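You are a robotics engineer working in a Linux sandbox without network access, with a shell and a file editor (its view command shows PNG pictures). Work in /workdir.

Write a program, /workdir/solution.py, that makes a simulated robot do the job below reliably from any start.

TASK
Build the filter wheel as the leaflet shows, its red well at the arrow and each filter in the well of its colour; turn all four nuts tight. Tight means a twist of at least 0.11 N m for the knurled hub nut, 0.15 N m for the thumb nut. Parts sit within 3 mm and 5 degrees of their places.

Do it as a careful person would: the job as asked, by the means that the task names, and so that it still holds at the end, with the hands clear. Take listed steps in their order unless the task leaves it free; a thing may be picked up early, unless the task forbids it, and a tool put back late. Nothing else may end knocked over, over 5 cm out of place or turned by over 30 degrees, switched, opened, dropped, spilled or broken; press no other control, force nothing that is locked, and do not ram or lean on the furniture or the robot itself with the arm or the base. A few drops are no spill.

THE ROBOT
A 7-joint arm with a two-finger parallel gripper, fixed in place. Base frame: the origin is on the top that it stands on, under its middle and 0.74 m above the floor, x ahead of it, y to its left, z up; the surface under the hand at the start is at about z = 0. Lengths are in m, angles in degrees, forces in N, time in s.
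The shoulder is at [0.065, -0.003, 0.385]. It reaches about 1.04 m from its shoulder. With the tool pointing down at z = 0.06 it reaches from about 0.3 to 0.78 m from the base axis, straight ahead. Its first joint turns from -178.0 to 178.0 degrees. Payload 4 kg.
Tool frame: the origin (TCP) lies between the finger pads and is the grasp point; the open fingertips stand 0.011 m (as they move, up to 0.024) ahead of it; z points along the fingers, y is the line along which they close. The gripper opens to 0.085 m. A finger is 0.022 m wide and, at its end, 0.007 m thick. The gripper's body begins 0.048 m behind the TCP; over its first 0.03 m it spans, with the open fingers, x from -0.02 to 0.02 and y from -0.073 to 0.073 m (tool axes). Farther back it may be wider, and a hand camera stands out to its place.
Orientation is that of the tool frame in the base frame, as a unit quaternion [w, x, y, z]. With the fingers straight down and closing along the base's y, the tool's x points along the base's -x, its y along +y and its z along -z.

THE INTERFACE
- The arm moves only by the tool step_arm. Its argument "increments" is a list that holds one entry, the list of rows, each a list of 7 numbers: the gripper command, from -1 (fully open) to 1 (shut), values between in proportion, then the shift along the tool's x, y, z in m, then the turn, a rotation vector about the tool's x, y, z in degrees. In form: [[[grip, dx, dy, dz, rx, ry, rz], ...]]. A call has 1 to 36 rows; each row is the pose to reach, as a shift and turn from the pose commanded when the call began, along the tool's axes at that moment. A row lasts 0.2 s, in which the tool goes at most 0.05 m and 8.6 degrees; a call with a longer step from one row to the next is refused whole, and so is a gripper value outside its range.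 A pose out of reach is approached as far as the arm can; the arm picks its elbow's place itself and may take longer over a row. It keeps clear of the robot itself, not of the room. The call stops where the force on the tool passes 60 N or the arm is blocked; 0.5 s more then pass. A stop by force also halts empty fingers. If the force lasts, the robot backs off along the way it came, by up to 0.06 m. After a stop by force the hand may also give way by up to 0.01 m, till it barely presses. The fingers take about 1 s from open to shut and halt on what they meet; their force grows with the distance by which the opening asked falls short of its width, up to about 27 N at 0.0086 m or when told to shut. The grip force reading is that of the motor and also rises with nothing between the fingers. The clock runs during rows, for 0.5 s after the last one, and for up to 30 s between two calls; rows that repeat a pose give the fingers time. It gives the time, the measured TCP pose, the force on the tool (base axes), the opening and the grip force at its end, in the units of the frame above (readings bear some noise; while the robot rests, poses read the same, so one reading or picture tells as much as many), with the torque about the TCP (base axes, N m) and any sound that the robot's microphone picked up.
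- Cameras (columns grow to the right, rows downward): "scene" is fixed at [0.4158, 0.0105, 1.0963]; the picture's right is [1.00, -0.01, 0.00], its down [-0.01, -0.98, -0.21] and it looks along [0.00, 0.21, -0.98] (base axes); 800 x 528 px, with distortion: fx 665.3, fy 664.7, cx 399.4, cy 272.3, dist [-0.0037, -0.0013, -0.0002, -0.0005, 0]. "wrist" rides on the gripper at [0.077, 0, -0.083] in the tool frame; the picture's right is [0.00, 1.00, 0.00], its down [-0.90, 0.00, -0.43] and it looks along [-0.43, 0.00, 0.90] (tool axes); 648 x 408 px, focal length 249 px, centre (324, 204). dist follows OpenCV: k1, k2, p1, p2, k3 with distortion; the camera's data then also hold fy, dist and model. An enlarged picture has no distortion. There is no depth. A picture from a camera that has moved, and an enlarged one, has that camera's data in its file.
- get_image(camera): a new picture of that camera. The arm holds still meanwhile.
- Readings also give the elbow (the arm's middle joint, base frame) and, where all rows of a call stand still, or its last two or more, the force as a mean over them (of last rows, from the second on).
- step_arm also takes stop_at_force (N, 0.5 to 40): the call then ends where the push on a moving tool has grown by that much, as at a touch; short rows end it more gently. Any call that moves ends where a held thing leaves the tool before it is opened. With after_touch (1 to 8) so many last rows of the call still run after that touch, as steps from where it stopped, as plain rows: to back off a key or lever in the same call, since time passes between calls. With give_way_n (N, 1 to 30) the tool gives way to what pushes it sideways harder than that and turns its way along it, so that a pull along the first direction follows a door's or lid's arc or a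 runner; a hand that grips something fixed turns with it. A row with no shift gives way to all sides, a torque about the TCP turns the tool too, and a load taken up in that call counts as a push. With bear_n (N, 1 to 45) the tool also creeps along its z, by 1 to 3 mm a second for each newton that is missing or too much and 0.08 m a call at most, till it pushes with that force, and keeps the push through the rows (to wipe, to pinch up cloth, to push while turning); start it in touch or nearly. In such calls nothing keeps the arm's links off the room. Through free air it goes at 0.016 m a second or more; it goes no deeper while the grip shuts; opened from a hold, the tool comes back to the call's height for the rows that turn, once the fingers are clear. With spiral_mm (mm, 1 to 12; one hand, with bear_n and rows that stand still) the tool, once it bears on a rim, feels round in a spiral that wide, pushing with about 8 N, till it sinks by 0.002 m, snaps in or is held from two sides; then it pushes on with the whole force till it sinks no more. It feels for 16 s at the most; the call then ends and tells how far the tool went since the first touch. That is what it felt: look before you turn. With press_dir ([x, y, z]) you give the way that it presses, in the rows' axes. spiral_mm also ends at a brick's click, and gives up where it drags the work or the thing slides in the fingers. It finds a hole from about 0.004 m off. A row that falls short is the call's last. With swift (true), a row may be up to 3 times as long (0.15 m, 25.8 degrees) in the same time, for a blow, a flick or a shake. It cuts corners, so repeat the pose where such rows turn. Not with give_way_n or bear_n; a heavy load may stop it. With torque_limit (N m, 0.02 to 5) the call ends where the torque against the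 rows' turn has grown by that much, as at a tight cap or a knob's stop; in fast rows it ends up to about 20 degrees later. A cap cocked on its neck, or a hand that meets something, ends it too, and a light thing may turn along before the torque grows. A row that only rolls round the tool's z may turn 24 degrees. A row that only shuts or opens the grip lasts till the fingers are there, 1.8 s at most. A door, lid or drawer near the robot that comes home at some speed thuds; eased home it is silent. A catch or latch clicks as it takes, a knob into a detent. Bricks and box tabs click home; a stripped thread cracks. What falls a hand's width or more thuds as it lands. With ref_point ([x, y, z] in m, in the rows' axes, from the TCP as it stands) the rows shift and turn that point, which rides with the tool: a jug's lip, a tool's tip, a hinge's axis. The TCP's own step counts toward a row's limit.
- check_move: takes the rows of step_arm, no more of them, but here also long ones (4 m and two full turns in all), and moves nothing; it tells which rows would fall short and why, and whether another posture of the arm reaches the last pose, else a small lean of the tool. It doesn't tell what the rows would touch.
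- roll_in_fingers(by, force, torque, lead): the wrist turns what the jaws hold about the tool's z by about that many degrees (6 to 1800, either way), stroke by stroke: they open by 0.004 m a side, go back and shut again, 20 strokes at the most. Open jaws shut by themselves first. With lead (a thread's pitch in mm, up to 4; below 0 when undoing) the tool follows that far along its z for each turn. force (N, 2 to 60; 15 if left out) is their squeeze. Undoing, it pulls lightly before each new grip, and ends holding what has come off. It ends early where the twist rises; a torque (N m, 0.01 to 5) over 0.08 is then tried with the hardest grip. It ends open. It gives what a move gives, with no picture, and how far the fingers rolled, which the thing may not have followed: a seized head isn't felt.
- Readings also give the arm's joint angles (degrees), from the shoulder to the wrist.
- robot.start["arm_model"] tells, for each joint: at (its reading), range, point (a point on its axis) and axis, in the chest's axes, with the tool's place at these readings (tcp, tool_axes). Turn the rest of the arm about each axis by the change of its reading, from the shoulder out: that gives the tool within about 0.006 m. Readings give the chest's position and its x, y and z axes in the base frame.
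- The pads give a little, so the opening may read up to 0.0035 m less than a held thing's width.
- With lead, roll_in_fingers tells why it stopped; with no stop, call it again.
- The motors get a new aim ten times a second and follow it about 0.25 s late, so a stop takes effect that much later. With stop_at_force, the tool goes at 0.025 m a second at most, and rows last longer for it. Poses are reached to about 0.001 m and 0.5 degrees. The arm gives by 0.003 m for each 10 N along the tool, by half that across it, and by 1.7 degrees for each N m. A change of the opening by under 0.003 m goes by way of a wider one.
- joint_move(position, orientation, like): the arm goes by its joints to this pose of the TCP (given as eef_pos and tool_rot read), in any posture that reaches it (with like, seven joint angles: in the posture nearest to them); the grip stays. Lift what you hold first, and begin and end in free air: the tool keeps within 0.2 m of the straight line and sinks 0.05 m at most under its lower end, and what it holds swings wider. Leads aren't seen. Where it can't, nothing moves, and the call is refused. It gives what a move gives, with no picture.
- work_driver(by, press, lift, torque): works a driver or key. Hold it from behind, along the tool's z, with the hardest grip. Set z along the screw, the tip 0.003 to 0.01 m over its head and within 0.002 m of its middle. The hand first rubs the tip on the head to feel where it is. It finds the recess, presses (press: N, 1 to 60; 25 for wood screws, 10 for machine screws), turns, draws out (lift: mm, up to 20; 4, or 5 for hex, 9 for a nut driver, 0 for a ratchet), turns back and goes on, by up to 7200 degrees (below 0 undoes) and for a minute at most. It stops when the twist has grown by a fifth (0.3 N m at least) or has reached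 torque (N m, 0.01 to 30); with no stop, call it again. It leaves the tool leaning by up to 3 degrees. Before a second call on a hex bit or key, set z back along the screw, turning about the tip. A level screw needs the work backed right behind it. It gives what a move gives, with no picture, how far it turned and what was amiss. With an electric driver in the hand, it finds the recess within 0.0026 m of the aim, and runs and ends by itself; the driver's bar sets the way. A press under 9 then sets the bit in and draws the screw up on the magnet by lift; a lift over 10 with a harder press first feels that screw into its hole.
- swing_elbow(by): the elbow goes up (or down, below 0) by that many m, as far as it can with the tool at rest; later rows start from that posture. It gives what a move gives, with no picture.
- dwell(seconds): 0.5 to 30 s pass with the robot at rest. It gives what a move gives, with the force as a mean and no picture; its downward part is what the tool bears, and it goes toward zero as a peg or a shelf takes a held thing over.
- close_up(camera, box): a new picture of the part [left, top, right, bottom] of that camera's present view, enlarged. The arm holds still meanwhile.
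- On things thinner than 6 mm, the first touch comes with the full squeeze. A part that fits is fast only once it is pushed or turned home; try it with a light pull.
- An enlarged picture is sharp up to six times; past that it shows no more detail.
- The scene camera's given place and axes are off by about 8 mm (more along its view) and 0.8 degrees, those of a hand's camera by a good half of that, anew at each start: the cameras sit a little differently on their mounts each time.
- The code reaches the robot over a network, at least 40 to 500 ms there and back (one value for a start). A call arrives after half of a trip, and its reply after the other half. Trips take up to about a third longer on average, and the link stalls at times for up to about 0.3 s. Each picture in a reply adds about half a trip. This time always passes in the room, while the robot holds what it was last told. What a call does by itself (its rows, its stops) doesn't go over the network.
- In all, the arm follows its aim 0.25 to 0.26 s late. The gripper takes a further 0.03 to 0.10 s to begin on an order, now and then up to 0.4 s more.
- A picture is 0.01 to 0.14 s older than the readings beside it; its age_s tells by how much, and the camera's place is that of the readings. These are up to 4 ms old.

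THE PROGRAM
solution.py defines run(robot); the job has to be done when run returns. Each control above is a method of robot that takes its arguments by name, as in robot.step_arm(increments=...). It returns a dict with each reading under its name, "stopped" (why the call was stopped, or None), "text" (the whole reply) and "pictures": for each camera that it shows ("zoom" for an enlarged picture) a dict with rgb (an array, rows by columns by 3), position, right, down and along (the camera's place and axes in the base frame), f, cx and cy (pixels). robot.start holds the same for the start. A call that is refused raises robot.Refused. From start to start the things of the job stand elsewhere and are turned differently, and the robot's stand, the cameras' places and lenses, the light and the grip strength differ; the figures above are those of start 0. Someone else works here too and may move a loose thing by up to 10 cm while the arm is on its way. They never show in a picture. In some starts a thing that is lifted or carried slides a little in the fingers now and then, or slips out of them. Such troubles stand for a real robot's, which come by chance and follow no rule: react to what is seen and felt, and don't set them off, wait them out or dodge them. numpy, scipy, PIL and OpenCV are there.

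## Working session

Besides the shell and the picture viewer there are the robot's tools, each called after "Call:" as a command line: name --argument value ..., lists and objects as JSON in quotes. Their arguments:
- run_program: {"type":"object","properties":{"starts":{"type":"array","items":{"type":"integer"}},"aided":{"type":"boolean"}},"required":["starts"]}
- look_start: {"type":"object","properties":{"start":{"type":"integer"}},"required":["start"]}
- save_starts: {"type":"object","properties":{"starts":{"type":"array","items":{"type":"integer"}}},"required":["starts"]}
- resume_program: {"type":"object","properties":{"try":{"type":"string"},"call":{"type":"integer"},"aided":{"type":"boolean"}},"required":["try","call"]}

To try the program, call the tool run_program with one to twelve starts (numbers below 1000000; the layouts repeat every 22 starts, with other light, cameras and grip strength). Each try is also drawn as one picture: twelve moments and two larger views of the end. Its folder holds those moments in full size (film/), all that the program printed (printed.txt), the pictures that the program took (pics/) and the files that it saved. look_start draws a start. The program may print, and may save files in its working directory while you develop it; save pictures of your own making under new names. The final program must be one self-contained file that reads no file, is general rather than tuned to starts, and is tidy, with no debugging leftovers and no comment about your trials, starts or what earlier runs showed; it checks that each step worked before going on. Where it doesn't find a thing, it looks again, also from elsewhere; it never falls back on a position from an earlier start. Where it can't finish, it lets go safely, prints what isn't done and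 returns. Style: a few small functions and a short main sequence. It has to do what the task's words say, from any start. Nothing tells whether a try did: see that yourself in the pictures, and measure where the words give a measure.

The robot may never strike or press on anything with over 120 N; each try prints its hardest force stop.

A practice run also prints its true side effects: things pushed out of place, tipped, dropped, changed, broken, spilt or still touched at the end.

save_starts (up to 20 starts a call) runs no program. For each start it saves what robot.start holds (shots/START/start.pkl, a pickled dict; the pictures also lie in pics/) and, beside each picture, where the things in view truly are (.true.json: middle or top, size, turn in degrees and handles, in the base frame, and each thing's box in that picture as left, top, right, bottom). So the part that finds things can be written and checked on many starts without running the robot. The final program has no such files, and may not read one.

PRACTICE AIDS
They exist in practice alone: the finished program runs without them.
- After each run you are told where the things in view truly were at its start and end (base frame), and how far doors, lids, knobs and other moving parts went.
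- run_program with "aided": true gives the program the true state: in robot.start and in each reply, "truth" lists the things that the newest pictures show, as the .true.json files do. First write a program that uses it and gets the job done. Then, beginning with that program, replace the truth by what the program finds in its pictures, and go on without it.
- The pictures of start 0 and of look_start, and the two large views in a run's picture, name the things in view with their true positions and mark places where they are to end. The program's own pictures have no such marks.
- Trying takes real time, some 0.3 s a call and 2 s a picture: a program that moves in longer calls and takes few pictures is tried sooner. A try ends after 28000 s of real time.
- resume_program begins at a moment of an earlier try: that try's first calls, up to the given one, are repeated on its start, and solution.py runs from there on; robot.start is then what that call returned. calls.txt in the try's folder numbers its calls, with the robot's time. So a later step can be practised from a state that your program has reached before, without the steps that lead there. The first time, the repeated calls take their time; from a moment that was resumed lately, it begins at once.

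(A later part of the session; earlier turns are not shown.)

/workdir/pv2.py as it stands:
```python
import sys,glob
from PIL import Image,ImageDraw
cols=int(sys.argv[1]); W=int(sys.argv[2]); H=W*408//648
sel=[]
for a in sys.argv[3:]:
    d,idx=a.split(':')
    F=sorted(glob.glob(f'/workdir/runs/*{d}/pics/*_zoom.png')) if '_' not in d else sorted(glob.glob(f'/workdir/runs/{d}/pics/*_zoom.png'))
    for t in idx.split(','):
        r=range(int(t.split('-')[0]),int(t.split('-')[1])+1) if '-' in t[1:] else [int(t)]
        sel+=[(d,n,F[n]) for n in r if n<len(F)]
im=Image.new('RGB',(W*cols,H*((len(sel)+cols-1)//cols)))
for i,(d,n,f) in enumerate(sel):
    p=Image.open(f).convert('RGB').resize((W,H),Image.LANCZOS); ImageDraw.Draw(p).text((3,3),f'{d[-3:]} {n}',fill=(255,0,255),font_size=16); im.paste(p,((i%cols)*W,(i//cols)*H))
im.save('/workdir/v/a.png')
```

```bash
cd /workdir; for s in 232 233 234; do echo == $s; grep -v "  rest\|  sight\|  base\|  wheel\|  over\|  touch\|ELBOW\|  roll\|  more" runs/022_start$s/log.txt | sed 's/np.float64//g; s/np.int64//g; s/array//g; s/Thing//' | cut -c1-230 | grep -A9 "DROP " | grep -v "TEST DROP" | head -70; done
```

```text
== 232
[51/22] DROP bush 0.66 [([-22.0, -55.0, 22.0], 0)]
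[56/25] NOT THERE (kind='bush', pose=([ 0.365,  0.24 , 19.826]), colour='orange', score=1.2, lean=(0.0), floor=0)
[56/25] SEARCH look_at [0.34 0.22 0.  ]
[59/26] SEARCH search_model 
[67/29]   on the model [(([0.363, 0.239, 0.017]), 0, 0.89)]
[74/31] located bush None [0. 0. 0.] [362.85  239.373   0.   ] 0.8921 lean 0 floor 0.015 TRUE bronze bush [0.363, 0.239, 0.022] tilt 0 yaw 120.0
[78/31] picked [ 0.386 38.323  0.042  0.     0.   ] err [-0.45  -0.273 -0.112] width 0.0216 to 0.0 0.0 off [ 0.602  0.    27.137] room 2.0
[82/31] set down [ 0.329 26.137  0.028  0.     0.   ] True [ 0.356  0.146 -0.001] lift 0.001
[88/33] located bush orange [  0.423   0.18  -11.825] [355.957 145.852   0.   ] 0.7972 lean 0 floor 0.0 TRUE bronze bush [0.356, 0.146, 0.006] tilt 0 yaw 108.0
[93/34] picked [ 0.33  26.235  0.027  0.     0.   ] err [-0.457 -0.052  0.288] width 0.0215 to 0.0 0.0 off [ 0.466  0.    27.538] room 24.9448
--
[142/50] DROP green cell 0.85 [([6.0, 144.0, 8.0], 0), ([-58.0, -79.0, 24.0], 180)]
[147/53] NOT THERE (kind='cell', pose=([  0.342,   0.232, -48.022]), colour='green', score=1.2, lean=(0.0), floor=0)
[147/53] SEARCH look_at [0.317 0.211 0.   ]
[150/54] SEARCH search_model 
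[159/57]   on the model [(([0.328, 0.216, 0.017]), 0, 0.86)]
[166/59] located cell green [0.3 0.3 0. ] [327.439 215.76    0.   ] 0.8586 lean 0 floor 0.0155 TRUE filter cell [0.327, 0.216, 0.024] tilt 180 yaw -123.0
[170/59] picked [ 0.344 38.895  0.047 50.     0.   ] err [ 0.061 -0.26   0.448] width 0.0276 to 0.0 0.0 off [ 0.153 -0.    32.34 ] room 7.5
[174/59] set down [ 0.33  26.152  0.033  0.     0.   ] True [ 0.356  0.145 -0.001] lift 0.001
[180/61] located cell green [ -0.096  -0.26  -62.627] [355.871 145.513   0.   ] 0.8104 lean 0 floor 0.0 TRUE filter cell [0.356, 0.145, 0.008] tilt 180 yaw 174.0
[185/62] picked [ 0.33  26.189  0.032  0.     0.   ] err [0.329 0.487 0.148] width 0.0276 to 0.0 0.0 off [-0.51   0.    32.039] room 22.9617
--
[214/72] DROP yellow cell 0.04 [([6.0, 144.0, 8.0], 0), ([39.0, -22.0, 39.0], 180)]
[219/75] NOT THERE (kind='cell', pose=([  0.389,   0.292, -44.302]), colour='yellow', score=1.2, lean=(0.0), floor=0)
[219/75] SEARCH look_at [0.364 0.271 0.   ]
[222/76] SEARCH search_model 
[231/79]   on the model [(([0.423, 0.272, 0.031]), 0, 1.07)]
[238/81] located cell yellow [0.3 0.3 0. ] [423.11  272.091   0.   ] 1.0669 lean 0 floor 0.0288 TRUE filter cell [0.424, 0.272, 0.039] tilt 180 yaw -95.0
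[242/81] picked [ 0.454 36.845  0.064  0.     0.   ] err [ 0.29  -0.391 -0.052] width 0.0279 to 0.0 0.0 off [ 0.071 -0.    34.841] room 2.5
[246/81] set down [ 0.39  22.16   0.036  0.     0.   ] True [ 0.421  0.147 -0.002] lift 0.001
[252/83] located cell yellow [ -0.081  -0.001 -14.686] [421.102 147.31    0.   ] 0.8585 lean 0 floor 0.0 TRUE filter cell [0.421, 0.147, 0.008] tilt 180 yaw -110.0
[257/84] picked [ 0.39  22.193  0.032  0.     0.   ] err [ 0.198  0.19  -0.052] width 0.0281 to 0.0 0.0 off [-0.16  0.   31.84] room 22.9617
--
[328/107] DROP purple cell 0.5 [([-38.0, 23.0, 41.0], 84)]
[333/110] NOT THERE (kind='cell', pose=([  0.347,   0.314, -49.271]), colour='purple', score=1.2, lean=(0.0), floor=0)
[333/110] SEARCH look_at [0.325 0.29  0.   ]
[336/111] SEARCH search_model 
[344/114]   on the model [(([0.348, 0.317, 0.029]), 90, 0.68)]
[351/116] NOT THERE (kind='cell', pose=([   0.348,    0.317, -175.5  ]), colour='purple', score=np.float32(0.67884505), lean=90, floor=(0.0293))
[351/116] SEARCH survey 
[361/125] >>> SKIPPED purple cell it is nowhere to be found
[365/127] located cell blue [-0.689  1.519  0.   ] [805.032 243.877   0.   ] 0.8517 lean 0 floor 0.0 TRUE filter cell [0.805, 0.244, 0.008] tilt 0 yaw -128.0
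[370/128] picked [ 0.779 18.125  0.029  0.    20.   ] err [ 0.173 -0.335  0.527] width 0.0271 to 20.0 0.0 off [-5.882 -0.    29.507] room 56.3399
--
[456/156] DROP hub nut 0.11 []
[461/159] NOT THERE (kind='hub nut', pose=([  0.383,   0.289, -55.937]), colour='red', score=1.2, lean=(0.0), floor=0)
[461/159] SEARCH look_at [0.358 0.268 0.   ]
[468/162] located hub nut red [0.584 0.015 0.   ] [350.716 105.885   0.   ] 0.7827 lean 0 floor 0.0 TRUE knurled hub nut [0.351, 0.107, 0.006] tilt 0 yaw -138.0
[474/163] picked [ 0.309 20.013  0.027  0.     0.   ] err [-0.116 -0.585 -0.189] width 0.024 to 0.0 0.0 off [ 0.276 -0.    26.838] room 44.3735
[490/166] DONE hub nut 1306.0 real 2358 cpu 830
[496/168] located spacer white [ 0.882  0.036 -0.   ] [-71.033 349.025   0.   ] 0.5263 lean 0 floor 0.0 TRUE spacer sleeve [-0.071, 0.349, 0.019] tilt 0 yaw -81.0
[501/169] picked [  0.373 110.577   0.046   0.      0.   ] err [-0.367 -0.325  0.387] width 0.0157 to 0.0 0.0 off [ 0.11   0.    46.841] room 67.687
[504/170]   STOP stopped in row 1: the held thing left the tool; the commanded pose is now the measured one 0.0
[504/170] >>> spacer: a move ended short (stopped in row 1: the held thing left the tool; the commanded pose is now the measured one) 1336.7 [-0.068  0.349  0.107] 0.0
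--
[547/185] DROP spacer 0.2 [([-6.0, 3.0, 90.0], 0)]
[552/188] NOT THERE (kind='spacer', pose=([  0.38 ,   0.298, -76.029]), colour='white', score=1.2, lean=(0.0), floor=0)
[555/189] NOT THERE (kind='spacer', pose=([0.122, 0.518, 0.   ]), colour='white', score=0.4689312687275543, lean=0.0, floor=0.0)
[558/190] NOT THERE (kind='spacer', pose=([0.213, 0.268, 0.   ]), colour='white', score=0.4153281555204175, lean=0.0, floor=0.0)
[558/190] SEARCH look_at [0.197 0.239 0.   ]
[561/191] SEARCH search_model 
[569/194]   on the model [(([0.38 , 0.297, 0.07 ]), 0, 0.61)]
[575/196] located spacer None [ 0.3 -5.  85.5] [379.739 302.366 -85.5  ] 0.613 lean 15 floor 0.0695 TRUE spacer sleeve [0.38, 0.297, 0.09] tilt 0 yaw 116.0
[579/196] picked [   0.44    43.4      0.109 -128.9      0.   ] err [ 0.261  0.434 -0.195] width 0.0148 to 15.0 0.0 off [-4.427  0.    37.32 ] room 13.0816
[583/196] set down [ 0.355 26.085  0.038  0.    15.   ] True [ 0.384  0.158 -0.001] lift 0.001
== 233
[37/19] DROP bush 0.84 [([-32.0, 35.0, 22.0], 0)]
[42/22] NOT THERE (kind='bush', pose=([ 0.361,  0.331, 18.445]), colour='orange', score=1.2, lean=(0.0), floor=0)
[42/22] SEARCH look_at [0.34  0.308 0.   ]
[45/23] SEARCH search_model 
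[53/26]   on the model [(([0.366, 0.335, 0.017]), 0, 0.83)]
[60/28] located bush None [-0.7  0.   0. ] [367.015 335.043   0.   ] 0.8316 lean 0 floor 0.016 TRUE bronze bush [0.367, 0.334, 0.022] tilt 0 yaw 42.0
[65/28] picked [ 0.454 47.5    0.043 40.     0.   ] err [-0.715  0.757 -0.125] width 0.0218 to 0.0 0.0 off [-0.877  0.    27.123] room 3.0
[69/28] set down [ 0.451 65.395  0.028  0.     0.   ] True [0.248 0.41  0.   ] lift 0.001
[75/30] located bush orange [ -0.182   1.174 -22.065] [248.043 408.644   0.   ] 0.8275 lean 0 floor 0.0 TRUE bronze bush [0.248, 0.409, 0.006] tilt 0 yaw 21.0
[81/31] picked [ 0.45  65.29   0.027  0.     0.   ] err [-0.543  0.356  0.475] width 0.0216 to 0.0 0.0 off [-0.085  0.    27.724] room 24.738
--
[202/67] DROP red cell 0.87 []
[207/70] NOT THERE (kind='cell', pose=([ 0.333,  0.317, 74.937]), colour='red', score=1.2, lean=(0.0), floor=0)
[207/70] SEARCH look_at [0.312 0.292 0.   ]
[210/71] SEARCH search_model 
[219/74]   on the model []
[219/74] SEARCH survey 
[235/85] located cell red [-0.7   -3.606  0.   ] [ 64.323 446.032 -21.5  ] 0.978 lean 90 floor 0.0 TRUE filter cell [0.065, 0.446, 0.014] tilt 90 yaw 68.0
[240/85] picked [   0.442   88.101    0.029 -109.601  -36.   ] err [-0.354  0.237 -0.957] width 0.028 to 54.0 0.0 off [-6.217  0.    22.281] room 17.9528
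[244/85] set down [  0.438  66.318   0.024 -30.941  54.   ] True [0.247 0.409 0.005] lift 0.0058
[250/87] located cell red [ 0.395  0.87  35.419] [246.962 408.515   0.   ] 0.7607 lean 0 floor 0.0 TRUE filter cell [0.247, 0.408, 0.008] tilt 0 yaw 108.0
--
[280/97] DROP white cell 0.47 [([-38.0, -22.0, 41.0], 114)]
[285/100] NOT THERE (kind='cell', pose=([ 0.364,  0.274, 23.761]), colour='white', score=1.2, lean=(0.0), floor=0)
[285/100] SEARCH look_at [0.339 0.252 0.   ]
[292/102] NOT THERE (kind='cell', pose=([  0.277,   0.095, -47.   ]), colour='white', score=np.float32(0.6328738), lean=90, floor=(0.0))
[292/102] SEARCH search_model 
[301/105]   on the model [(([0.399, 0.3  , 0.039]), 0, 0.46)]
[307/107] located cell white [-0.3 -0.3  0. ] [399.649 300.763   0.   ] 0.4574 lean 0 floor 0.0393 TRUE wheel base [0.4, 0.301, 0.035] tilt 0 yaw 1.0
[311/107] picked [ 0.454 41.525  0.074  0.     0.   ] err [ 1.251 -0.063 -0.164] width 0.0116 to 0.0 0.0 off [-0.892 -0.    34.726] room 4.3
[311/107] >>> white cell: the fingers missed it 740.2 [0.401 0.301 0.074] 0.0116
[321/111] located cell white [ 0.4 -0.3  0. ] [399.249 301.063   0.   ] 0.4574 lean 0 floor 0.0393 TRUE wheel base [0.4, 0.301, 0.035] tilt 0 yaw 1.0
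--
[551/181] DROP purple cell 0.8 [([1.0, 44.0, 41.0], 31), ([-38.0, -21.0, 41.0], 115)]
[556/184] NOT THERE (kind='cell', pose=([  0.401,   0.374, -34.86 ]), colour='purple', score=1.2, lean=(0.0), floor=0)
[556/184] SEARCH look_at [0.38 0.35 0.  ]
[559/185] SEARCH search_model 
[567/188]   on the model [(([0.399, 0.344, 0.031]), 0, 0.63)]
[574/190] located cell purple [  0.6   1.2 -86. ] [398.706 343.112  86.   ] 0.6345 lean 30 floor 0.0293 TRUE filter cell [0.4, 0.343, 0.041] tilt 31 yaw -135.0
[579/190] picked [ 0.482 45.37   0.065 40.63   0.   ] err [-0.306  0.188 -0.31 ] width 0.0275 to 30.0 0.0 off [-3.856  0.    28.076] room 2.5377
[583/190] set down [ 0.409 65.365  0.027  0.    30.   ] True [0.235 0.381 0.003] lift 0.001
[589/192] located cell purple [-0.495 -1.137 65.316] [235.204 382.606   0.   ] 0.8478 lean 0 floor 0.0 TRUE filter cell [0.235, 0.383, 0.008] tilt 0 yaw -151.0
[594/193] picked [ 0.421 65.396  0.032  0.     0.   ] err [ 0.596 -0.006  0.636] width 0.0277 to 0.0 0.0 off [-0.159 -0.    32.528] room 32.0
== 234
[39/20] DROP bush 0.2 [([88.0, 13.0, 22.0], 180)]
[44/23] NOT THERE (kind='bush', pose=([ 0.454,  0.305, 15.114]), colour='orange', score=1.2, lean=(0.0), floor=0)
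[44/23] SEARCH look_at [0.428 0.284 0.   ]
[47/24] SEARCH search_model 
[55/27]   on the model [(([0.537, 0.317, 0.018]), 0, 0.88)]
[62/29] located bush None [-0.4  0.3  0. ] [536.961 316.274   0.   ] 0.8801 lean 0 floor 0.0165 TRUE bronze bush [0.537, 0.316, 0.022] tilt 180 yaw 138.0
[66/29] picked [ 0.572 33.548  0.044  0.     0.   ] err [-0.461  0.226  0.095] width 0.0206 to 0.0 0.0 off [ 0.301  0.    27.345] room 3.5
[70/29] set down [ 0.6   26.118  0.028  0.     0.   ] True [0.599 0.264 0.001] lift 0.001
[76/31] located bush orange [ 0.409  0.696 -7.116] [598.549 263.791   0.   ] 0.8645 lean 0 floor 0.0 
[81/32] picked [ 0.6   26.096  0.027  0.     0.   ] err [-0.049 -0.091 -0.505] width 0.0209 to 0.0 0.0 off [ 0.025  0.    26.746] room 27.0
--
[206/72] DROP white cell 0.56 [([-38.0, -22.0, 42.0], 52)]
[211/75] NOT THERE (kind='cell', pose=([ 0.415,  0.287, 12.618]), colour='white', score=1.2, lean=(0.0), floor=0)
[214/76] NOT THERE (kind='cell', pose=([0.607, 0.107, 0.   ]), colour='white', score=0.34972769021987915, lean=0.0, floor=0.0)
[214/76] SEARCH look_at [0.596 0.076 0.   ]
[217/77] SEARCH search_model 
[226/80]   on the model [(([0.448, 0.306, 0.039]), 0, 0.45)]
[233/82] NOT THERE (kind='cell', pose=([0.448, 0.306, 0.   ]), colour='white', score=np.float32(0.4537871), lean=0, floor=(0.0393))
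[233/82] SEARCH survey 
[250/93] NOT THERE (kind='cell', pose=([   0.267,    0.206, -103.   ]), colour='white', score=np.float32(0.63384765), lean=90, floor=(0.003))
[256/95] located cell white [  -1.6    3.7 -147. ] [660.973 340.57  147.   ] 0.5495 lean 15 floor -0.0 TRUE wheel cover [0.669, 0.394, 0.009] tilt 0 yaw -10.0
```

```bash
cd /workdir && python3 pv2.py 4 480 022_start232:113,114,115,116 022_start233:104,105,106,107 022_start234:79,80,94,95 022_start232:193,194,195,196
```

```text
(no output)
```

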